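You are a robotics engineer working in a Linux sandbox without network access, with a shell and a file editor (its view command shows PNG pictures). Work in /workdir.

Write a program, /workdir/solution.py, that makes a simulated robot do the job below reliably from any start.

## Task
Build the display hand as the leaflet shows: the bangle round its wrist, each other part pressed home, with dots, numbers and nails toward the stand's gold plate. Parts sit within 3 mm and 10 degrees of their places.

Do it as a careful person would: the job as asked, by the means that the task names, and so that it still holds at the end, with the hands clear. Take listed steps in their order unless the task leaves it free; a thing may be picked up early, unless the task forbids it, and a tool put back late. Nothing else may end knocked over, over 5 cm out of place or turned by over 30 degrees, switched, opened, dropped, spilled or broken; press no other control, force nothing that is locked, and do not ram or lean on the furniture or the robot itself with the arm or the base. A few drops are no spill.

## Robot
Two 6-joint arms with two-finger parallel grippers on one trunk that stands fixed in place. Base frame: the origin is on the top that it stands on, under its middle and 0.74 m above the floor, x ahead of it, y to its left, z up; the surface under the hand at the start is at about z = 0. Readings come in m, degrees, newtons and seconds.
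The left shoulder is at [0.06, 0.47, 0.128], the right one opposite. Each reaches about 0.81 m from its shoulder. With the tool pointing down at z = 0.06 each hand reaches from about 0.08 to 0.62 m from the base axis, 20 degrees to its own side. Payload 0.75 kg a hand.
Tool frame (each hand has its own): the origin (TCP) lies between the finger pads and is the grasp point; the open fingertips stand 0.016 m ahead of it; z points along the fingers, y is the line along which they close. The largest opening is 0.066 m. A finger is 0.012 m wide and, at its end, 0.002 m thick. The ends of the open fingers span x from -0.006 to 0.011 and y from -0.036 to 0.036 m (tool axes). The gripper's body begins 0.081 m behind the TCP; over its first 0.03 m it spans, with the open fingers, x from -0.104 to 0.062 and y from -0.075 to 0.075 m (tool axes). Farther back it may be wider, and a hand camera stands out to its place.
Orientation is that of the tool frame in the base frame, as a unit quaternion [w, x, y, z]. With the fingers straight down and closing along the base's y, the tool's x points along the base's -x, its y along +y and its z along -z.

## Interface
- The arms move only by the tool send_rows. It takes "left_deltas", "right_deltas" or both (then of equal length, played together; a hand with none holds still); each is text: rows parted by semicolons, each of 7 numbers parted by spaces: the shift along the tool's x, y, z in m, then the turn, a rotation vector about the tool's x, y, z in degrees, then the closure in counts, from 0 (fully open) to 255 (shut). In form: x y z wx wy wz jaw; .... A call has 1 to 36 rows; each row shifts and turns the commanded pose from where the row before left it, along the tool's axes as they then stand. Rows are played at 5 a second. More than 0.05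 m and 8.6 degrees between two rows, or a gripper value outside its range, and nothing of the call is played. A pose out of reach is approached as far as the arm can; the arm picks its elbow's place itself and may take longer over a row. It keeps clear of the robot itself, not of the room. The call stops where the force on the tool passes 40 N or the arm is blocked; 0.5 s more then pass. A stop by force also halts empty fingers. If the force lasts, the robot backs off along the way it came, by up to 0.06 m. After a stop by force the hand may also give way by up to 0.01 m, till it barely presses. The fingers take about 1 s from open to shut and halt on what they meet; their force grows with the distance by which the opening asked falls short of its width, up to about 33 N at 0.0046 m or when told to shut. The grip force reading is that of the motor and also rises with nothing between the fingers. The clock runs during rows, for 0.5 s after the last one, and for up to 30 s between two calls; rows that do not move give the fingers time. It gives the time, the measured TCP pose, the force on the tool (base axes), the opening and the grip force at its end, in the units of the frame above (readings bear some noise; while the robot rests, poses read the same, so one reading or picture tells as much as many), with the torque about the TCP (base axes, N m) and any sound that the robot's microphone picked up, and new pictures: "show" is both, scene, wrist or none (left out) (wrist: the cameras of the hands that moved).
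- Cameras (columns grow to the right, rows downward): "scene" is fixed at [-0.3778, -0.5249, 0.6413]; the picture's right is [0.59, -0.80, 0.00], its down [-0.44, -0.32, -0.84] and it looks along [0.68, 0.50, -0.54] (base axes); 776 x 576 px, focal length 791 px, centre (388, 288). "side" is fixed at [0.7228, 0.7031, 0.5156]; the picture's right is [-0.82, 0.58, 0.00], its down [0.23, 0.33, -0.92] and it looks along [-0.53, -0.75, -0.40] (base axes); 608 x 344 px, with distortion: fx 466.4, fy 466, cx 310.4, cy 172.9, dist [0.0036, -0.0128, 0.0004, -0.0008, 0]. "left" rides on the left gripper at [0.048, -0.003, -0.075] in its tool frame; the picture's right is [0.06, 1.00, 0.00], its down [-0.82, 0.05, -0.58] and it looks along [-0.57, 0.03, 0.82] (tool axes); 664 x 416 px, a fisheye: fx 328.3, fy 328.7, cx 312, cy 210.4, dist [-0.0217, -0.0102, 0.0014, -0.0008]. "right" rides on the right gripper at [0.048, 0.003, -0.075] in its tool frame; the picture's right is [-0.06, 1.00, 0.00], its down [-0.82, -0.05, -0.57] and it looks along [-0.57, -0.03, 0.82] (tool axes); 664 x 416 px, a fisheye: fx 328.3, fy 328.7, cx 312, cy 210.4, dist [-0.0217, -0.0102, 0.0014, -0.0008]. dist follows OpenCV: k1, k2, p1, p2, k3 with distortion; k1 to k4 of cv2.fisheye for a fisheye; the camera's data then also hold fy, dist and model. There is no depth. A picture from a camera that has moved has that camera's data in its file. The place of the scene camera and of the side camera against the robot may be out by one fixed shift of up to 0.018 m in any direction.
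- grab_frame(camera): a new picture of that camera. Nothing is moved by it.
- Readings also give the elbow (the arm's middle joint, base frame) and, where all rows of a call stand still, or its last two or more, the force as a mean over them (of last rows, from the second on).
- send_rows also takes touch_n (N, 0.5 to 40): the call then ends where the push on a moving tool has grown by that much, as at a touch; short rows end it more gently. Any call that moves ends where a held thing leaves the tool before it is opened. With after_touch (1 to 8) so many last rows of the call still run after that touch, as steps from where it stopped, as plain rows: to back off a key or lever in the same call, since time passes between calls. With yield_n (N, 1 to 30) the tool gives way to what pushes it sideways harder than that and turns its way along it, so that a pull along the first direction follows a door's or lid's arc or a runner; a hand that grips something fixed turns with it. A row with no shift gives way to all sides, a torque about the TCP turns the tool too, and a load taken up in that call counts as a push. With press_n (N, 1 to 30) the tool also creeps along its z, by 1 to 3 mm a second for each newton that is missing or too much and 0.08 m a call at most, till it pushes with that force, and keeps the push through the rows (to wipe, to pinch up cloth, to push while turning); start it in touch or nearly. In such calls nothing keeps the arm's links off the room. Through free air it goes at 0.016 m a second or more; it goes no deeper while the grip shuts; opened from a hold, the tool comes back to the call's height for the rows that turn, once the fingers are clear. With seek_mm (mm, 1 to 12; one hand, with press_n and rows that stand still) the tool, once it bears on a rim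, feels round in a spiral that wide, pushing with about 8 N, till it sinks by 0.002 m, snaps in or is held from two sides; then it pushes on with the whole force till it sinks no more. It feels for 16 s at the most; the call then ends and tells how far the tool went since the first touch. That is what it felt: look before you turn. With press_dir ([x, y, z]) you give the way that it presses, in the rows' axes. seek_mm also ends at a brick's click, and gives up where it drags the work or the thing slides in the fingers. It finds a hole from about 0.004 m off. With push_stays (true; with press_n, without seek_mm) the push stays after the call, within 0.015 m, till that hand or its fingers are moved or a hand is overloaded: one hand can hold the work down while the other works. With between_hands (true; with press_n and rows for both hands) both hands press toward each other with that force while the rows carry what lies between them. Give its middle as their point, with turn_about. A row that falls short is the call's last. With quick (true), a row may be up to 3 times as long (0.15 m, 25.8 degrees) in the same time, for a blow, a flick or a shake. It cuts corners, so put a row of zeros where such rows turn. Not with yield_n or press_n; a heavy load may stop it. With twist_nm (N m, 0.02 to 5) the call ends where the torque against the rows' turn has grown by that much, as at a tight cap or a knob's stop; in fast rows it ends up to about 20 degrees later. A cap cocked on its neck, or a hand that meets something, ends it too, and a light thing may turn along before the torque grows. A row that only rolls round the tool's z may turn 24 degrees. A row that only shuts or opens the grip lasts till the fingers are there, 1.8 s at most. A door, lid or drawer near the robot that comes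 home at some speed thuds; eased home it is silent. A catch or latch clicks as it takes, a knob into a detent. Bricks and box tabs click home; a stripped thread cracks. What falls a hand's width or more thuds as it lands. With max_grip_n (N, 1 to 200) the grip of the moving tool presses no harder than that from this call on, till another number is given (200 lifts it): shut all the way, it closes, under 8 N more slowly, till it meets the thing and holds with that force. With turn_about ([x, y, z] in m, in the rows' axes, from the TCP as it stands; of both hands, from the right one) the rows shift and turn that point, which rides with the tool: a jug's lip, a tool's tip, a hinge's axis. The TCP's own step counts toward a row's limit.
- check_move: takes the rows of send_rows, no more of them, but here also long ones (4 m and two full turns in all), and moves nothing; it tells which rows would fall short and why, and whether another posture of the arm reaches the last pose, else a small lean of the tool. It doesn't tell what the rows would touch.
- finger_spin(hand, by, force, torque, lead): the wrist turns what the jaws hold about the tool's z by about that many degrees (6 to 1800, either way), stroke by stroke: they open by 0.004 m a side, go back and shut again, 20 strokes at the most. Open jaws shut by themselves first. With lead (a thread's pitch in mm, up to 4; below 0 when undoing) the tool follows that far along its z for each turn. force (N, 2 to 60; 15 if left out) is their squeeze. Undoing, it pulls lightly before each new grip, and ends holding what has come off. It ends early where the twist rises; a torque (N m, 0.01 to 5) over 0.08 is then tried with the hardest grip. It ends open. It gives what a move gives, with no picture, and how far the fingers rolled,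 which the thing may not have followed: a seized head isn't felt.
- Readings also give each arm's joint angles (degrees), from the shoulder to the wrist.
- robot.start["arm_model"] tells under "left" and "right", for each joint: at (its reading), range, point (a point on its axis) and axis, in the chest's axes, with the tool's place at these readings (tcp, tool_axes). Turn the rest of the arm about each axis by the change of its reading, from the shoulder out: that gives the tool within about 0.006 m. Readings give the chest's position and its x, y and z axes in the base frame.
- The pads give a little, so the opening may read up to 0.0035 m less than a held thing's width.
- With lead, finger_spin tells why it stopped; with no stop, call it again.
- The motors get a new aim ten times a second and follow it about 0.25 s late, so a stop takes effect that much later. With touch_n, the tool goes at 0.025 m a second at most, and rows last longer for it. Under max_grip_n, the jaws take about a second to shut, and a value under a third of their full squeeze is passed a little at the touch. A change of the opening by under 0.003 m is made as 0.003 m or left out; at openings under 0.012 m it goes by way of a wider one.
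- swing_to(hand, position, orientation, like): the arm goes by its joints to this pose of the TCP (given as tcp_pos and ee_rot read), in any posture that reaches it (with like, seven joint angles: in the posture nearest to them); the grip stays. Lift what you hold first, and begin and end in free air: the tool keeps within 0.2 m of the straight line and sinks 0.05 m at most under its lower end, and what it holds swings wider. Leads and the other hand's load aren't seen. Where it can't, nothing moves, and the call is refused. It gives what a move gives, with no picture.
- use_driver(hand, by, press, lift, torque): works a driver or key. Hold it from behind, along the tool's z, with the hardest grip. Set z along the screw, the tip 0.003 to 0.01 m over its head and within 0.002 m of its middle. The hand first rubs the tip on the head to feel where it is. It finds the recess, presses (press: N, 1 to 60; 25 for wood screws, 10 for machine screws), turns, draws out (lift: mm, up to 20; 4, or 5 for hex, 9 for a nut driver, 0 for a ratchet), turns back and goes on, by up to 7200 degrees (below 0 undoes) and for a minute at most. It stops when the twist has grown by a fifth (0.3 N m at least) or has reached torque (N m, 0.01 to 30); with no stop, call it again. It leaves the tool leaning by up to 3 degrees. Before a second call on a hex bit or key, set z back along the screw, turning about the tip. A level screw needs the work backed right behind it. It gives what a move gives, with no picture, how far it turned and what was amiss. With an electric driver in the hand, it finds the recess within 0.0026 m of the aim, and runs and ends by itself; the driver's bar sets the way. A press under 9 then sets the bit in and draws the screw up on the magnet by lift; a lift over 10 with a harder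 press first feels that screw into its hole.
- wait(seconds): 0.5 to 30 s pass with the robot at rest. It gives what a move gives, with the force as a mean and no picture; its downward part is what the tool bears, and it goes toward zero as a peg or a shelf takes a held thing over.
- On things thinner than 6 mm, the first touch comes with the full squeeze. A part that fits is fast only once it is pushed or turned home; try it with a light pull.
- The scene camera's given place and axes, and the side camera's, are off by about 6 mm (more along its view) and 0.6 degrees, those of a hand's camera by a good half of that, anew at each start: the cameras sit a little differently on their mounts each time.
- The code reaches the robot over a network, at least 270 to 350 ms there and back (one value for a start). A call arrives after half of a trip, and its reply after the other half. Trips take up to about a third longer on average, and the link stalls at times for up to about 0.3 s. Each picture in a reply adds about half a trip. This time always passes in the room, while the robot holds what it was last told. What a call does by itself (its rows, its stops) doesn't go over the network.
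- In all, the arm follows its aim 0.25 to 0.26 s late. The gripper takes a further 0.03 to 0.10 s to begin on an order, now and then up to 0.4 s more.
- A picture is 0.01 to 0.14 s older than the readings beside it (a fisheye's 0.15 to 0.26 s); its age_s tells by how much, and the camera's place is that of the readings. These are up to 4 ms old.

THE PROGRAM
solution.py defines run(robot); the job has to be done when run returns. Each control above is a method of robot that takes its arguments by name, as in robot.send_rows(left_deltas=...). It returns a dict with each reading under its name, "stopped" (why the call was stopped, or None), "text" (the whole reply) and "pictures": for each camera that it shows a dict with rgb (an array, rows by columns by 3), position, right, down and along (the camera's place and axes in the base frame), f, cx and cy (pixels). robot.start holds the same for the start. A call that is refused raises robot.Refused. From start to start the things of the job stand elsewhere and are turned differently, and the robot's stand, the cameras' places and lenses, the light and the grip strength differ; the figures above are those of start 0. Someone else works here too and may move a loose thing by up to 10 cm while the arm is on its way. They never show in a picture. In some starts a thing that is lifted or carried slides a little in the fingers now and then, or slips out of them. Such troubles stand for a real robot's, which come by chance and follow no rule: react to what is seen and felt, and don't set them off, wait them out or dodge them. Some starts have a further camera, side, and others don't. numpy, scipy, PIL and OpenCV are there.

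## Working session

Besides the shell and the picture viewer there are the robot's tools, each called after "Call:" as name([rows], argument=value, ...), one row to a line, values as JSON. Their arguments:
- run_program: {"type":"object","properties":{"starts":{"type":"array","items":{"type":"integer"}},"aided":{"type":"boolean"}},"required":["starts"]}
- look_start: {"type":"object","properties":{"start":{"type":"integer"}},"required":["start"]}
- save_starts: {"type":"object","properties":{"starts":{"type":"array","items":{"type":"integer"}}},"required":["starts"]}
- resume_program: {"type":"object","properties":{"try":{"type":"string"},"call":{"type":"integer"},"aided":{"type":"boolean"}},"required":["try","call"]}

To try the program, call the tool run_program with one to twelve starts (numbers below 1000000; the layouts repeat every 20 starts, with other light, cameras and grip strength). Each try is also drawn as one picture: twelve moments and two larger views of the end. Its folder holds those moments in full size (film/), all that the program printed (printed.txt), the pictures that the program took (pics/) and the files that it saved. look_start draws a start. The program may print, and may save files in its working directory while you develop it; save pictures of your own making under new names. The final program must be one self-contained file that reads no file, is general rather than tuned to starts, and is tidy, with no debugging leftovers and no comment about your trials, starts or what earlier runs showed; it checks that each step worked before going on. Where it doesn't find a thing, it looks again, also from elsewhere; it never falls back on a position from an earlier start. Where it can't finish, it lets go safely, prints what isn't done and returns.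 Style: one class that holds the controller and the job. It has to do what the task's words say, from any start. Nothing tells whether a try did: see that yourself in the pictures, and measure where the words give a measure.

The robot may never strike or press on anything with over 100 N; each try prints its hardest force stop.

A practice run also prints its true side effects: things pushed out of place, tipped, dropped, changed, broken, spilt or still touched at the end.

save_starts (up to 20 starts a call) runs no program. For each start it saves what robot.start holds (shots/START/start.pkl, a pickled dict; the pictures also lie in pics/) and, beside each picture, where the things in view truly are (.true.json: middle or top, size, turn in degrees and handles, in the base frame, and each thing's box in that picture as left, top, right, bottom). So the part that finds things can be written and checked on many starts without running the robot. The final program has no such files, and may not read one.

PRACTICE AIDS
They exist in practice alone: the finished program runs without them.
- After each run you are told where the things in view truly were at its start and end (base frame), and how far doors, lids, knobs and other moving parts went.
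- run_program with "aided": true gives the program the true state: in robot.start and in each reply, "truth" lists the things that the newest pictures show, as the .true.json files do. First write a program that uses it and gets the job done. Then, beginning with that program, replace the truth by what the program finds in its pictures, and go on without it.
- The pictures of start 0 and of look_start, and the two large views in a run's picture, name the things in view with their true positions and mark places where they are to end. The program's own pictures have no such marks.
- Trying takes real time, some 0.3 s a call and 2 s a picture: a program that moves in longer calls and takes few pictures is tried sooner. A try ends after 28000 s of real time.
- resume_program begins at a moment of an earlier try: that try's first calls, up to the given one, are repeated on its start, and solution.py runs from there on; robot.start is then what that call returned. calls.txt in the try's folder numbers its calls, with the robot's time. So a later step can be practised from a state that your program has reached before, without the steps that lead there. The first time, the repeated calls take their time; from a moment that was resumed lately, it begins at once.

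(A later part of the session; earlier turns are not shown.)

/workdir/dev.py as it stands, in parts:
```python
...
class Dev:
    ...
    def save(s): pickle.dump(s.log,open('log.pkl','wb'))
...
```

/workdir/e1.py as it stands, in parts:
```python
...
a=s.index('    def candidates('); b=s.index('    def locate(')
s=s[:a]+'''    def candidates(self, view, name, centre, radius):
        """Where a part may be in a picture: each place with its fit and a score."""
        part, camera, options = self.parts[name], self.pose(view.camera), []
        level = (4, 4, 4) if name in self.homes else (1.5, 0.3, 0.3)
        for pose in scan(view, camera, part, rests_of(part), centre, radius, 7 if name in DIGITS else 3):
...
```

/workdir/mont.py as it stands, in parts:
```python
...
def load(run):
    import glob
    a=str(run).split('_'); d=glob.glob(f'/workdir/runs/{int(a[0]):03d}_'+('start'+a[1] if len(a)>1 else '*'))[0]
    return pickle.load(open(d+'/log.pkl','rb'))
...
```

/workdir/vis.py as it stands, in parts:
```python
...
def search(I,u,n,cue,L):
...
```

View /workdir/runs/041_start927/film.png

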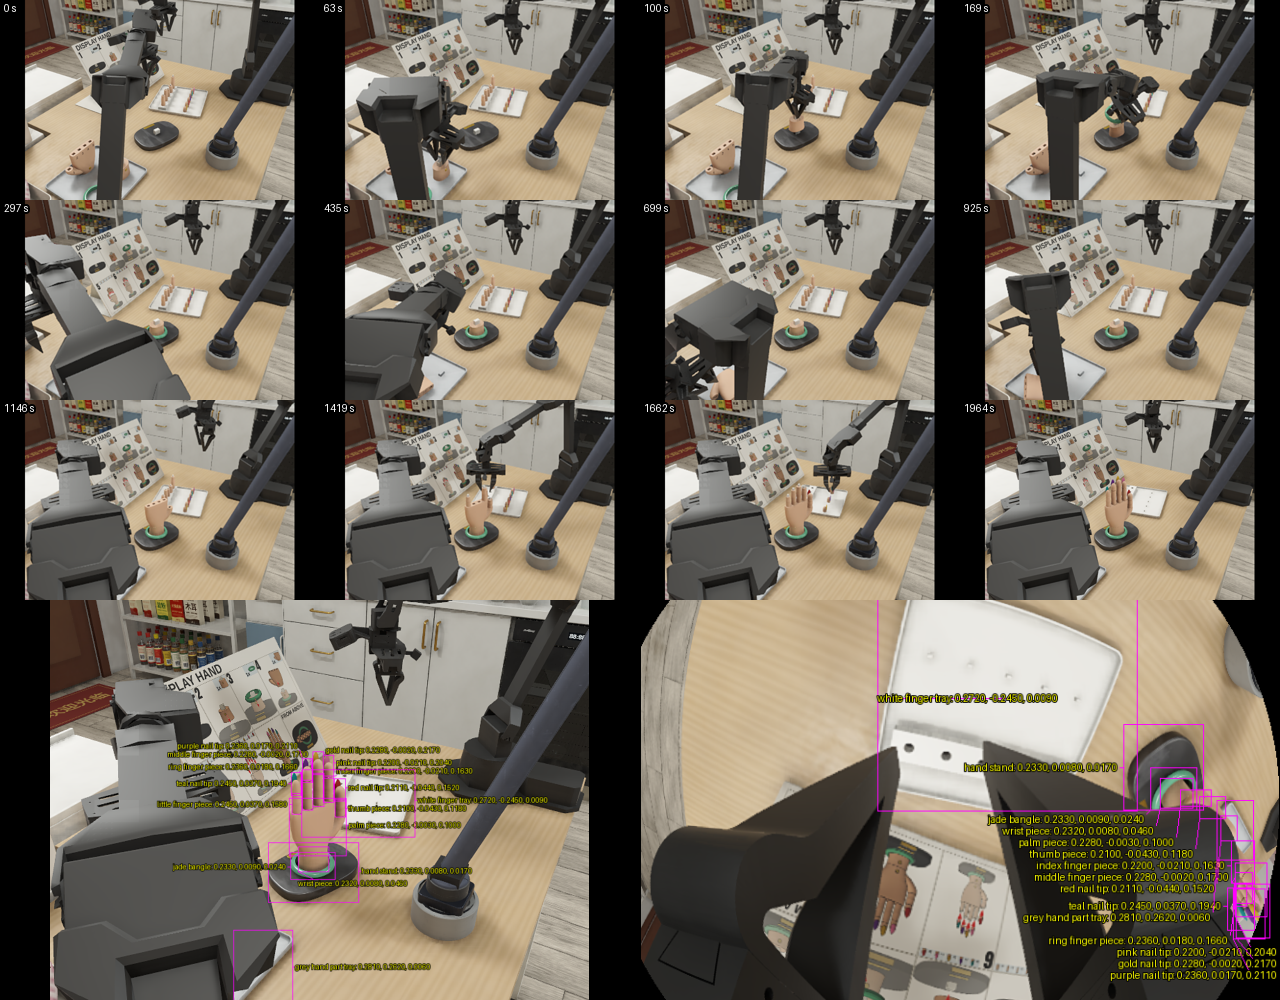

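```bash
cd /workdir && awk '$2>270 && $2<1000' runs/041_start927/calls.txt | awk '{printf "%s:%s:%s ", $1,$2,substr($4,1,2)} END{print ""}'; python3 - <<'E'
import json,glob
import numpy as np
from PIL import Image, ImageDraw
fs=sorted(glob.glob('runs/041_start927/pics/*_left.json'),key=lambda f:int(f.split('/')[-1].split('_')[0]))
ims=[]
for f in fs:
    n=int(f.split('/')[-1].split('_')[0])
    if 130<n<420:
        p=json.load(open(f)); a=np.array(p['along']); c=np.array(p['position']); t=c-a*c[2]/a[2]
        print(f.split('/')[-1], (c*1000).round(), (t*1000).round())
        im=Image.open(f[:-4]+'png').convert('RGB').resize((332,208)); ImageDraw.Draw(im).text((4,4),str(n),fill=(255,255,0)); ims.append(im)
W=5; M=Image.new('RGB',(332*W,208*((len(ims)+W-1)//W)))
for i,im in enumerate(ims): M.paste(im,(332*(i%W),208*(i//W)))
M.save('v/m927.png'); print(M.size)
E
```

```text
126:272.5:se 127:273.6:sw 128:273.9:gr 129:296.7:se 130:297.8:sw 131:298.1:gr 132:313.7:se 133:314.8:sw 134:315.1:gr 135:324.1:se 136:325.1:sw 137:325.4:gr 138:339.6:se 139:340.7:sw 140:341.1:gr 141:343.1:se 142:344.4:se 143:346.2:se 144:347.4:sw 145:355.1:se 146:356.1:sw 147:357.6:se 148:358.0:gr 149:375.6:se 150:376.7:sw 151:377.1:gr 152:385.6:se 153:386.7:sw 154:387.1:gr 155:400.9:se 156:402.0:sw 157:402.4:gr 158:404.4:se 159:405.7:se 160:407.6:se 161:408.7:sw 162:416.4:se 163:417.5:sw 164:419.0:se 165:419.4:gr 166:435.5:se 167:436.6:sw 168:436.9:gr 169:445.6:se 170:446.7:sw 171:447.1:gr 172:461.3:se 173:462.3:sw 174:462.6:gr 175:464.7:se 176:466.0:se 177:467.8:se 178:468.9:sw 179:476.6:se 180:477.7:sw 181:479.1:se 182:479.5:gr 183:495.0:se 184:496.0:sw 185:496.4:gr 186:504.8:se 187:505.9:sw 188:506.3:gr 189:520.1:se 190:521.1:sw 191:521.5:gr 192:523.4:se 193:524.6:se 194:526.5:se 195:527.5:sw 196:535.4:se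 197:536.5:sw 198:538.2:se 199:538.6:gr 200:554.8:se 201:555.9:sw 202:556.3:gr 203:565.0:se 204:566.0:sw 205:566.3:gr 206:580.2:se 207:581.2:sw 208:581.6:gr 209:583.5:se 210:584.8:se 211:586.7:se 212:587.7:sw 213:595.5:se 214:596.6:sw 215:598.0:se 216:598.4:gr 217:614.0:se 218:615.1:sw 219:615.5:gr 220:623.7:se 221:624.7:sw 222:625.1:gr 223:639.0:se 224:640.0:sw 225:640.4:gr 226:642.2:se 227:643.5:se 228:645.3:se 229:646.4:sw 230:654.1:se 231:655.2:sw 232:656.6:se 233:657.1:gr 234:673.1:se 235:674.1:sw 236:674.6:gr 237:683.2:se 238:684.2:sw 239:684.6:gr 240:698.7:se 241:699.8:sw 242:700.1:gr 243:701.9:se 244:703.4:se 245:705.2:se 246:706.3:sw 247:714.0:se 248:715.1:sw 249:716.5:se 250:716.9:gr 251:732.8:se 252:733.9:sw 253:734.2:gr 254:742.5:se 255:743.6:sw 256:744.0:gr 257:772.5:se 258:773.6:sw 259:774.0:gr 260:776.3:se 261:779.0:se 262:781.6:se 263:783.1:se 264:784.6:se 265:786.0:se 266:788.1:se 267:788.5:gr 268:796.9:se 269:800.5:se 270:801.6:sw 271:803.1:se 272:805.8:se 273:808.4:se 274:809.9:se 275:811.4:se 276:812.9:se 277:814.4:se 278:815.9:se 279:817.3:se 280:818.8:se 281:820.3:se 282:821.8:se 283:823.3:se 284:824.7:se 285:826.0:se 286:828.0:se 287:829.3:se 288:831.4:se 289:837.2:se 290:838.2:sw 291:839.6:se 292:840.0:gr 293:854.2:se 294:855.3:sw 295:855.7:gr 296:863.8:se 297:864.9:sw 298:865.2:gr 299:877.7:se 300:878.9:sw 301:879.4:gr 302:882.6:se 303:885.3:se 304:887.9:se 305:889.4:se 306:890.9:se 307:892.4:se 308:893.8:se 309:895.3:se 310:896.8:se 311:898.1:se 312:900.1:se 313:900.4:gr 314:908.8:se 315:909.8:se 316:910.9:sw 317:912.4:se 318:915.1:se 319:917.8:se 320:919.2:se 321:920.7:se 322:922.1:se 323:923.6:se 324:925.1:se 325:926.6:se 326:928.1:se 327:929.6:se 328:931.0:se 329:932.8:se 330:934.5:se 331:936.2:se 332:937.7:se 333:939.1:se 334:940.4:se 335:942.5:se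 336:943.8:se 337:946.4:se 338:952.8:se 339:953.9:sw 340:955.3:se 341:955.7:gr 342:969.9:se 343:970.9:sw 344:971.3:gr 345:980.1:se 346:981.2:sw 347:981.6:gr 348:989.0:se 349:990.0:sw 350:990.4:gr 351:992.7:se 352:995.4:se 353:998.1:se 354:999.6:se 
133_left.json [340. 208. 200.] [327. 337.  -0.]
143_left.json [340. 210. 196.] [325. 333.  -0.]
153_left.json [233. 271. 323.] [425. 111.   0.]
157_left.json [225. 260. 323.] [413.  93.   0.]
161_left.json [203. 396. 322.] [436. 306.   0.]
165_left.json [165. 259. 215.] [472. 355.   0.]
168_left.json [243. 160. 216.] [367. 479.   0.]
172_left.json [336. 378. 152.] [233. 320.   0.]
181_left.json [198. 348. 323.] [414. 219.   0.]
185_left.json [164. 259. 214.] [470. 354.   0.]
188_left.json [243. 161. 216.] [368. 480.   0.]
192_left.json [334. 379. 152.] [232. 322.   0.]
200_left.json [198. 348. 324.] [413. 219.  -0.]
204_left.json [165. 259. 213.] [467. 354.   0.]
207_left.json [242. 160. 215.] [369. 480.   0.]
211_left.json [334. 378. 152.] [231. 322.   0.]
219_left.json [197. 348. 324.] [412. 217.   0.]
223_left.json [165. 259. 214.] [466. 352.   0.]
226_left.json [244. 160. 216.] [367. 478.   0.]
230_left.json [333. 380. 152.] [231. 322.   0.]
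238_left.json [197. 348. 324.] [413. 218.   0.]
242_left.json [164. 258. 213.] [467. 351.   0.]
245_left.json [243. 160. 214.] [369. 480.   0.]
248_left.json [334. 380. 152.] [232. 323.   0.]
257_left.json [198. 349. 323.] [411. 218.   0.]
260_left.json [165. 258. 213.] [466. 353.   0.]
264_left.json [244. 161. 216.] [370. 479.   0.]
267_left.json [333. 379. 151.] [231. 323.   0.]
276_left.json [197. 349. 324.] [413. 218.   0.]
279_left.json [164. 259. 212.] [465. 352.   0.]
282_left.json [243. 159. 214.] [369. 479.   0.]
286_left.json [333. 380. 152.] [233. 324.   0.]
294_left.json [197. 348. 324.] [412. 216.   0.]
297_left.json [166. 258. 214.] [467. 355.   0.]
301_left.json [244. 161. 215.] [372. 481.   0.]
304_left.json [269. 378. 145.] [296. 303.   0.]
313_left.json [270. 379. 136.] [296. 308.   0.]
339_left.json [127. 378. 324.] [339. 242.   0.]
342_left.json [ 98. 277. 214.] [401. 394.   0.]
345_left.json [182. 183. 215.] [291. 515.   0.]
349_left.json [146. 272. 130.] [218. 292.   0.]
361_left.json [192. 225. 130.] [262. 244.   0.]
390_left.json [124. 375. 323.] [332. 236.   0.]
393_left.json [ 76. 263. 192.] [347. 376.   0.]
397_left.json [160. 168. 192.] [253. 474.   0.]
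400_left.json [182. 324. 200.] [281. 247.   0.]
409_left.json [181. 325. 196.] [276. 252.   0.]
412_left.json [278.  36. 252.] [ 189. -132.    0.]
417_left.json [260.  59. 245.] [ 177. -105.    0.]
(1660, 2080)
```

```bash
cd /workdir && cat src/f_iplan.py; sed -n 195,287p src/b_models.py; cat src/d_misc.py
```

```text
    # ------------------------------------------------------------ planning

    def seat(self, name, above=0.0):
        part = self.parts[name]
        return self.pose(part.host) @ part.seat @ frame(UP * above)

    def free_rests(self, name):
        """Where a part may be set down: on a tray clear of its pegs, or on the table between the trays.
        A finger can only stand in its own hole."""
        if name in DIGITS:
            return [self.homes[name]]
        trays = np.array([home[:2, 3] for other, home in self.homes.items() if other != "stand"])
        size = np.linalg.norm(self.parts[name].shape.cloud[:, :2], axis=1).max()
        table = np.array(list(product(np.arange(0.12, self.bounds[0] - 0.03 - size, 0.03),
                                      self.homes["stand"][1, 3] + np.linspace(-0.09, 0.09, 5))))
        spots = [apply(home, (0, 35 * MM * (other != "bangle"), 0)) for other, home in self.homes.items()
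                 if other in self.fellows(name) and self.parts[other].kind in ("bangle", "nail")]
        spots += [np.r_[spot, 0] for spot in table[cdist(table, trays).min(1) > size + 60 * MM]]
        cloud = self.obstacles(name)[:, :2]
        spots = [spot for spot in spots if cdist([spot[:2]], cloud).min() > size + 12 * MM]
        return [upright(*spot, turn * DEG) for spot, turn in product(spots, range(0, 360, 45))]

    def holds(self, name, pose):
        """All ways of holding a part that is at a pose, as moves that have no stops yet."""
        return [Record(arm=arm, grasp=grasp, width=width, cost=awkward + (arm is not self.arm), stops=[])
                for arm in self.arms.values() for awkward, grasp, width in grasps_of(self.parts[name], pose)]

    def risk(self, pose):
        """A cost for jaws that reach outside the work, or go where they have failed before."""
        failures = sum(resembles(pose, other) for other in self.shunned)
        return np.sum((self.beyond(apply(pose, EXTREMES)) / 0.025) ** 2) + 3 * failures

    def via(self, name, moves, rests=None):
        """Adds a stop to those moves that reach it with room for the jaws: a rest, or else the seat."""
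        part, cloud, seated, kept = self.parts[name], self.obstacles(name), rests is None, []
        rise = part.depth + 2 * GAP if seated else LIFT
        for move, pose in product(moves, [self.seat(name)] if seated else rests):
            pose = leaning(part, pose, move.grasp)
            jaws = [shifted(pose, UP * height) @ move.grasp for height in (0, rise, rise + 12 * MM)]
            tipped = tipping(part, pose, move.grasp)
            jaws += tipped + [shifted(last, 45 * MM * retreat(last)) for last in tipped[-1:]]
            joints = self.reaches(move.arm, jaws[1]) if pose[1, 3] * move.arm.side > -0.17 else None
            if joints is None or any(self.reaches(move.arm, there, joints) is None for there in jaws):
                continue
            bulk = self.bulk(move.width + 2 * SPARE[part.kind][seated])
            room = min(clearance(there, bulk, cloud) for there in jaws[:2] + jaws[3:])
            risk = self.risk(jaws[0])
            cost = strain(joints) + risk + max(0, 5 - room / MM) ** 2 / 4
            if not seated:
                cost += 1.5 * (apart(pose, self.pose("stand")) < 0.15)
                cost += 30 * (name == "bangle") * max(abs(jaws[0][2, 1]) - 0.35, 0)
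            elif name != "bangle":
                cost += np.sum((30 * self.bend(move.arm, joints, pose[:3, 3]) / (5 * DEG)) ** 2)
            if room > 0.5 * MM and risk < 25 and forearm_clears(move.arm.chain, joints, cloud):
                stop = Record(pose=pose, rise=rise, bulk=bulk, seated=seated)
                kept.append(changed(move, cost=move.cost + cost, stops=[stop] + move.stops))
        return sorted(kept, key=lambda move: move.cost)

    def cheapest(self, name, moves):
        """The first of some moves with a way into free air from each of its stops, loaded and empty."""
        cloud, own = self.obstacles(name), self.parts[name].shape.cloud

        def can_leave(move, stop):
            jaws, loaded = stop.pose @ move.grasp, self.bulk(move.width, name, inverse(move.grasp))
            return (self.way_out(move.arm, jaws, stop.bulk, np.r_[cloud, apply(stop.pose, own)])
                    and self.way_out(move.arm, shifted(jaws, UP * stop.rise), loaded, cloud))

        return next((move for move in moves[:60] if all(can_leave(move, stop) for stop in move.stops)), None)

    def relay(self, name, poses, onward):
        """The best move that takes a part from one of its poses to where one of the onward moves begins."""
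        relays = []
        for later in takewhile(lambda _: len(relays) < 4, onward[:60]):
            resting = self.via(name, self.holds(name, poses[0]), [later.stops[0].pose])
            move = self.cheapest(name, self.via(name, resting, poses)[:5])
            if move and self.cheapest(name, [later]):
                relays.append((move.cost + later.cost, move))
        if relays: self.note('plan RELAY', np.array([r[0] for r in relays]))  #dbg
        return min(relays, key=lambda relay: relay[0])[1] if relays else None

    def righting(self, name, here, rests):
        """A move that stands a fallen part up anywhere, or else lays it where that can be done."""
        holds = self.holds(name, here)
        raising = self.via(name, [hold for hold in holds if self.via(name, [hold], [here])], rests)
        move = self.cheapest(name, self.via(name, raising[:60], [here]))
        if move:
            return move
        slanting = [hold for hold in holds if self.via(name, [hold], rests[:16])]
        flat = max(rests_of(self.parts[name], True), key=lambda pose: pose[2, :3] @ here[2, :3])
        lying = [rest @ flat for rest in rests if not resembles(rest @ flat, here)]
        return self.relay(name, [here], self.via(name, slanting, lying))

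    def plan(self, name):
        """Chooses an arm and a grasp that take a part to its seat. If no good grasp reaches both, or
        the part has fallen over, the move only takes it to a rest."""
        here, rests = self.pose(name), self.free_rests(name)
        alike = range(0, 360, 30) if name == "bangle" else [0]
        turns = [here @ upright(0, 0, 0, turn * DEG) for turn in alike]
        seating = self.via(name, self.holds(name, np.eye(4)))
        move = self.cheapest(name, self.via(name, seating, turns)) if stands(here) else None
        if name not in DIGITS:
            worth = move.cost - 10 if move else np.inf
            good = (hold for hold in seating if hold.cost < worth and self.cheapest(name, [hold]))
            onward = [later for later in self.via(name, list(islice(good, 6)), rests) if later.cost < worth]
            move = self.relay(name, turns, onward) or move
        if not move and not stands(here):
            move = self.righting(name, here, rests)
        if not move:
            self.misses += [here] * (name in self.strayed)
            self.lose(name)
            raise RuntimeError("no grasp reaches both the part and its seat")
        self.note('plan', name, 'cost %.2f' % move.cost, 'risk %.1f %.1f' % tuple(self.risk(s.pose @ move.grasp) for s in move.stops), move.arm.hand, '' if move.stops[1].seated else 'TO %s up %.2f' % (move.stops[1].pose[:3, 3] / MM, move.stops[1].pose[2, 2]), 'at', move.grasp[:3, 3] / MM, 'z', move.grasp[:3, 2], 'y', move.grasp[:3, 1], 'q', self.reaches(move.arm, move.stops[1].pose @ move.grasp) / DEG)  #dbg
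        return move
    add("stand", "stand", stand_shape(), "black", oval(18, 62, 32, corners=8),
        mark_of((0, -46.8, 18), (7, 3, 0), (33, 0, 0), (0, 0, 1), WARM, 0.13), 0)
    add("wrist", "wrist", wrist_shape(), "skin",
        np.r_[oval(30, 19, 12, corners=6), oval(8, 19, 12, corners=4)],
        mark_of((0, -19.6, 28), (2, 0, 2), (9, 0, 0), (0, -1, 0), WARM, 0.13), 4,
        "stand", (0, 0, 18), 16, [(0, 0, 45.5)], 12.3)
    add("bangle", "bangle", bangle_shape(), "jade", oval(6, 33.85, corners=8), None, 4,
        "stand", (0, 0, 18), 56, [(0, 33.85, 7.8), (0, -33.85, 7.8)], 8.7)
    add("palm", "palm", palm_shape(), "skin", [(0, 0, 20), (-25, 0, 60), (25, 0, 60), (-48, 0, 33)],
        None, 4, "wrist", (0, 0, 40), 16, [(0, 0, 72)], 24)
    for name, (length, radii, _, socket) in DIGITS.items():
        add(name, "finger", finger_shape(length, radii), "skin", [(0, 0, 3), (0, 0, length / 3)],
            mark_of((0, -radii[0] + 0.4, 8), (2.5, 0, 2.8), (0, 0, 6.3), (0, -1, 0), DARK, 0.07), 17,
            "palm", socket, 11, [(0, 0, length - 9), (0, 0, length - 5)], 2 * radii[3] + 0.3)
    for name, (length, _, radius, _) in DIGITS.items():
        add(name + " nail", "nail", nail_shape(radius), POLISH[name],
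            [(x, 1 - radius, z) for x in (-1.5, 1.5) for z in (22, 27)], None, 4,
            name, (0, 0, length), 8, [(0, 0, 5), (0, 0, 6.5)], 2 * radius + 0.2)
    return parts


def rests_of(part, fallen):
    """The poses in which a part may stand, or lie if it has fallen, seen from the table beneath it."""
    turns = {"stand": range(0, 360, 15), "wrist": range(0, 180, 20), "palm": range(0, 360, 15),
             "nail": range(0, 360, 45)}.get(part.kind, [90])
    rests = [upright(0, 0, part.floor, turn * DEG) for turn in turns]
    lying = {"wrist": [(23, 90, 0), (29, 90, 90)], "palm": [(22, 96, 0), (22, 96, 180)],
             "nail": [(9.5, 90, roll) for roll in (0, 70, -70, 180)]}.get(part.kind, []) * fallen
    for turn, (height, pitch, roll) in product(range(0, 360, 15), lying):
        rests.append(upright(0, 0, height * MM, turn * DEG) @ frame(turn=(pitch * DEG, 0, 0))
                     @ upright(0, 0, 0, roll * DEG))
    return rests


def grasps_of_fallen(part, above):
    """The jaws come from the part's side that is above. The palm is too wide for them but at its thumb."""
    up = np.sign(above) * np.pi / 2
    if part.kind == "wrist":
        quarters = round(above / (np.pi / 2))
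        holds = [(0, (0, 0, 25), 0, quarters * np.pi / 2, (52 if quarters % 2 else 38.4) * MM)]
    elif part.kind == "palm":
        holds = [(2, (-54.3, 0, 42), -20, share * up, 23 * MM) for share in (1.37, 1.44)]
        holds += [(4, (-51.5, 0, 36.4), -65, up, 22.5 * MM)]
    else:
        holds = [(abs(side) / 20, (0, 0, 8), 0, above + side * DEG, part.width) for side in (0, 22, -22)]
    tilts = (50, 56, 61, 70, 80, 100, -48, -53, -80, -100)
    for (awkward, pinch, slant, azimuth, width), tilt in product(holds, tilts):
        spot = frame(np.array(pinch) * MM, (0, slant * DEG, 0))
        way = pointing(azimuth + np.pi * (tilt > 0), tilt * DEG)
        yield awkward + abs(tilt) / 30, spot @ way @ frame(UP * MM - PINCH), width


def grasps_of(part, pose):
    """How the jaws may hold a part that is at a pose: how awkward that is, their pose on it, their width."""
    if not stands(pose):
        yield from grasps_of_fallen(part, np.arctan2(pose[2, 1], pose[2, 0]))
        return
    azimuths = range(0, 360, 15) if part.kind in ("finger", "nail") else (0, 180)
    rolls = (0, -7, 7) if part.kind == "palm" else (0,)
    for pinch, azimuth, tilt, roll in product(part.pinches, azimuths, (0, 6, 12, 19, 26, 34), rolls):
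        awkward = ((tilt - 4) / 16) ** 2 + abs(roll) / 3 + (pinch[2] - part.pinches[0, 2]) / (5 * MM)
        if part.kind == "bangle":
            roll = -20 * np.sign(pinch[1]) * np.cos(azimuth * DEG)
        way = pointing(azimuth * DEG, tilt * DEG, roll * DEG)
        yield awkward, frame(pinch) @ way @ frame(-PINCH), part.width


def leaning(part, pose, grasp):
    """A part that is held very aslant is stood down aslant too. All but the palm right themselves."""
    if grasp[2, 2] < -0.73 or not stands(pose):
        return pose
    axis = unit(np.cross(UP, grasp[:3, 2]))
    lean = frame(turn=(60 * DEG * np.sign(axis[0]), 0, 0) if part.kind == "palm" else 12 * DEG * axis)
    return pose @ shifted(lean, -UP * apply(lean, part.shape.cloud)[:, 2].min())


def tipping(part, pose, grasp):
    """Poses of the jaws that raise a leaning palm over the edge of its foot. Toward the end it hinges
    between them, so that they keep off the table."""
    if part.kind != "palm" or not np.isclose(pose[2, 2], 0.5):
        return []
    side = np.sign(pose[2, 1])
    edge = np.array([0, -19 * MM * side, 0])
    hinge = np.sign(grasp[2, 0]) * (np.arcsin(-grasp[2, 2]) - 24 * DEG)
    return [pose @ frame(edge, (-56 * DEG * side * share, 0, 0)) @ frame(-edge) @ grasp
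            @ frame(PINCH, (0, hinge * share ** 2, 0)) @ frame(-PINCH) for share in np.linspace(0.2, 1, 5)]


def retreat(jaws):
    """The direction in which the jaws best leave a part: up, or backward if they are nearly level."""
    return UP if jaws[2, 2] < -0.55 else unit(UP - 2 * jaws[:3, 2])


# ---------------------------------------------------------------- readings and distances

def tool_reading(reply, hand):
    turn = Rotation.from_quat(np.roll(reply[hand + "_ee_rot"], -1))
    return frame(reply[hand + "_tcp_pos"], turn.as_rotvec())


def camera_reading(picture):
    return from_axes([picture[key] for key in ("right", "down", "along")], picture["position"])


def clearance(pose, bulk, cloud):
    """The least distance of convex bodies at a pose from a cloud of points. Their height counts by
    half, as the trays' rims are not among the points."""
    least = 0.05
    for hull, place in bulk:
        place = pose @ place
        near = cloud[np.sum((cloud - apply(place, hull.middle)) ** 2, 1) < (hull.radius + least) ** 2]
        if len(near):
            depth = apply(inverse(place), near) @ hull.planes[:, :3].T + hull.planes[:, 3]
            least = min(least, depth.max(1).min())
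        least = min(least, (apply(place, hull.corners)[:, 2].min() - hull.floor) / 2)
    return least
```

```bash
cd /workdir && python3 - <<'E'
from PIL import Image, ImageDraw
import json,numpy as np
ns=[161,165,172,304]
M=Image.new('RGB',(664*2,416*2))
for i,n in enumerate(ns):
    im=Image.open('runs/041_start927/pics/%03d_left.png'%n).convert('RGB'); ImageDraw.Draw(im).text((4,4),str(n),fill=(255,255,0)); M.paste(im,(664*(i%2),416*(i//2)))
    print(n,{k:v for k,v in json.load(open('runs/041_start927/pics/%03d_left.json'%n)).items() if k in('position','right','down','along')})
M.save('v/m927b.png')
E
```

```text
161 {'position': [0.2026, 0.3958, 0.3216], 'right': [0.2799, 0.9578, -0.0652], 'down': [0.7706, -0.1836, 0.6102], 'along': [0.5725, -0.2211, -0.7895]}
165 {'position': [0.1651, 0.259, 0.2147], 'right': [-0.2894, 0.9571, 0.0136], 'down': [0.5349, 0.1499, 0.8315], 'along': [0.7939, 0.248, -0.5552]}
172 {'position': [0.3356, 0.3782, 0.1517], 'right': [-0.4695, -0.6699, 0.5751], 'down': [-0.7019, 0.6783, 0.2172], 'along': [-0.5357, -0.3017, -0.7887]}
304 {'position': [0.2691, 0.3779, 0.145], 'right': [0.9657, 0.2551, 0.0484], 'down': [0.2018, -0.8546, 0.4785], 'along': [0.1634, -0.4525, -0.8767]}
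```

View /workdir/v/m927b.png

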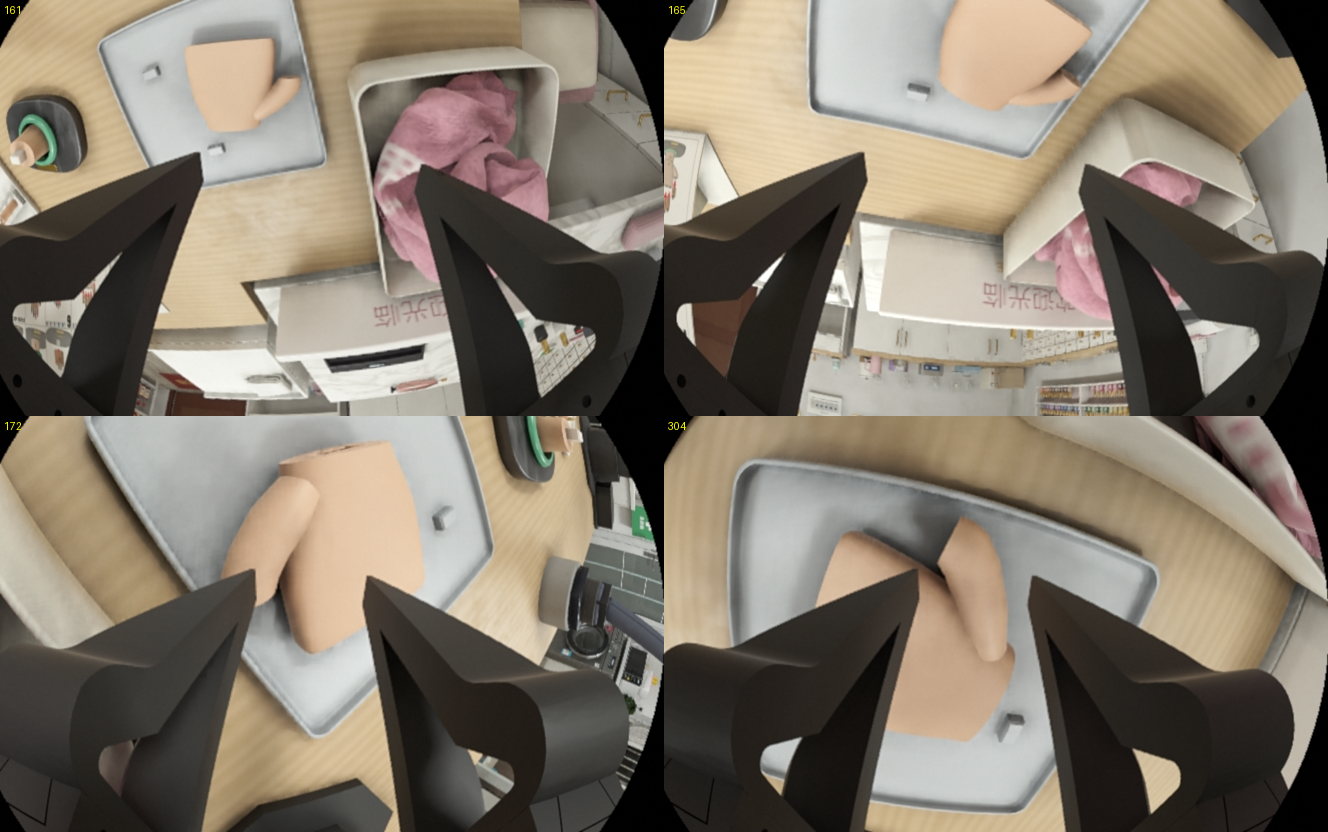

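```bash
cd /workdir && python3 - <<'E'
import glob,re
for f in sorted(glob.glob('runs/0[34]*/notes.txt')):
    L=open(f).read().split('\n')
    for i,l in enumerate(L):
        m=re.search(r'plan (\S+( nail)?) cost (\S+) risk (\S+) (\S+)',l)
        if m and max(float(m[4]),float(m[5]))>0.25:
            nxt=[]
            for k in L[i+1:]:
                if '=====' in k: break
                if 'TROUBLE' in k: nxt.append(k.split('TROUBLE')[1][:50])
            print(f.split('/')[1],m[1],m[3],m[4],m[5],'TO' in l,nxt)
E
grep -n "EXTREMES" src/*.py | head -3; grep -n -A6 "^def resembles" src/*.py; grep -n -B1 -A22 "^def gripper_hulls" src/b_models.py
```

```text
032_start814 palm 34.10 24.2 0.0 True []
032_start819 index nail 5.29 0.4 0.0 False []
033_start800 index nail 5.98 3.0 0.0 False [' index nail the index nail is not where it was']
033_start809 palm 12.40 2.3 0.0 True []
033_start817 index nail 4.17 0.4 0.0 False []
034_start1111 palm 13.30 2.5 0.0 True []
035_start1229 palm 11.92 3.8 0.0 True []
035_start1229 palm 9.06 0.3 0.0 True [' palm it slipped out of the jaws']
035_start1249 palm 11.96 2.0 0.0 True [' palm it slipped out of the jaws']
src/b_models.py:146:EXTREMES = np.array([(0, 0, 16), (0, 75, -81), (0, -75, -81), (-104, 0, -95), (70, 0, -70)]) * MM
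src/e_core.py:533:        outmost = max(self.beyond(apply(pose, EXTREMES)).max() for pose, _ in ends)
src/e_core.py:548:            return (self.beyond(apply(pose, EXTREMES)).max() < outmost + 10 * MM
src/a_geom.py:81:def resembles(pose, other):
src/a_geom.py-82-    return np.all(np.abs(step_to(pose, other)) < [20 * MM] * 3 + [23 * DEG] * 3)
src/a_geom.py-83-
src/a_geom.py-84-
src/a_geom.py-85-def adjoint(pose):
src/a_geom.py-86-    turn, (x, y, z) = pose[:3, :3], pose[:3, 3]
src/a_geom.py-87-    result = np.zeros((6, 6))
166-@lru_cache
167:def gripper_hulls(width):
168-    half = width / MM / 2
169-    jaw = np.array([(x, half + y, z) for z, *span in JAW for x in span[:2] for y in span[2:]])
170-    boxes = [np.array(list(product(*span)), float) for span in (
171-        ((-38, 38), (-75, 75), (-120, -81)), ((-104, 62), (-42, 42), (-170, -81)),
172-        ((30, 70), (-25, 25), (-90, -62)))]
173-    return ([hull_of(points * MM) for points in (jaw, jaw * (1, -1, 1))]
174-            + [hull_of(points * MM, floor=12 * MM) for points in boxes])
175-
176-
177-def mark_of(centre, size, beside, facing, cue, strength):
178-    """A mark that tells a part's front: points on it and on either side of it."""
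179-    points = np.array(list(product(*[np.linspace(-1, 1, 5)] * 3))) * size + centre
180-    return Record(points=np.array([points, points + beside, points - beside]) * MM,
181-                  facing=np.array(facing), cue=cue, strength=strength)
182-
183-
184-def part_list():
185-    """For each part: its looks, what it goes on and where, how deep, and where it is pinched."""
186-    parts = {}
187-
188-    def add(name, kind, shape, tint, spots, mark, floor, host=None, seat=(0, 0, 0), depth=0,
189-            pinches=(), width=0):
```

```bash
cd /workdir && grep -h "met something" runs/0[234]*/printed.txt | sort | uniq -c | sort -rn | head -20; grep -c "met something" runs/0[234]*/printed.txt | grep -v ":0"; python3 - <<'E'
import glob,json
for s in range(20):
    seen={}
    for f in glob.glob('shots/*/pics/*.true.json'):
        if int(f.split('/')[1])%20!=s: continue
        d=json.load(open(f))
        for t in (d if isinstance(d,list) else d.get('things',[])):
            seen[t.get('name')]=t
    print(s,{k[:14]:([round(x,3) for x in (v.get('middle') or v.get('top'))],[round(x,2) for x in v.get('size',[])]) for k,v in seen.items() if k and ('basket' in k or 'bangle' in k)}, [k for k in seen if not any(w in k for w in ('nail','piece','tray','stand','bangle','leaflet','shirt'))])
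E
```

```text
      7 palm: the hand met something
      5 index nail: the hand met something
runs/033_start800/printed.txt:5
runs/041_start927/printed.txt:7Traceback (most recent call last):
  File "<stdin>", line 9, in <module>
TypeError: 'NoneType' object is not iterable
```

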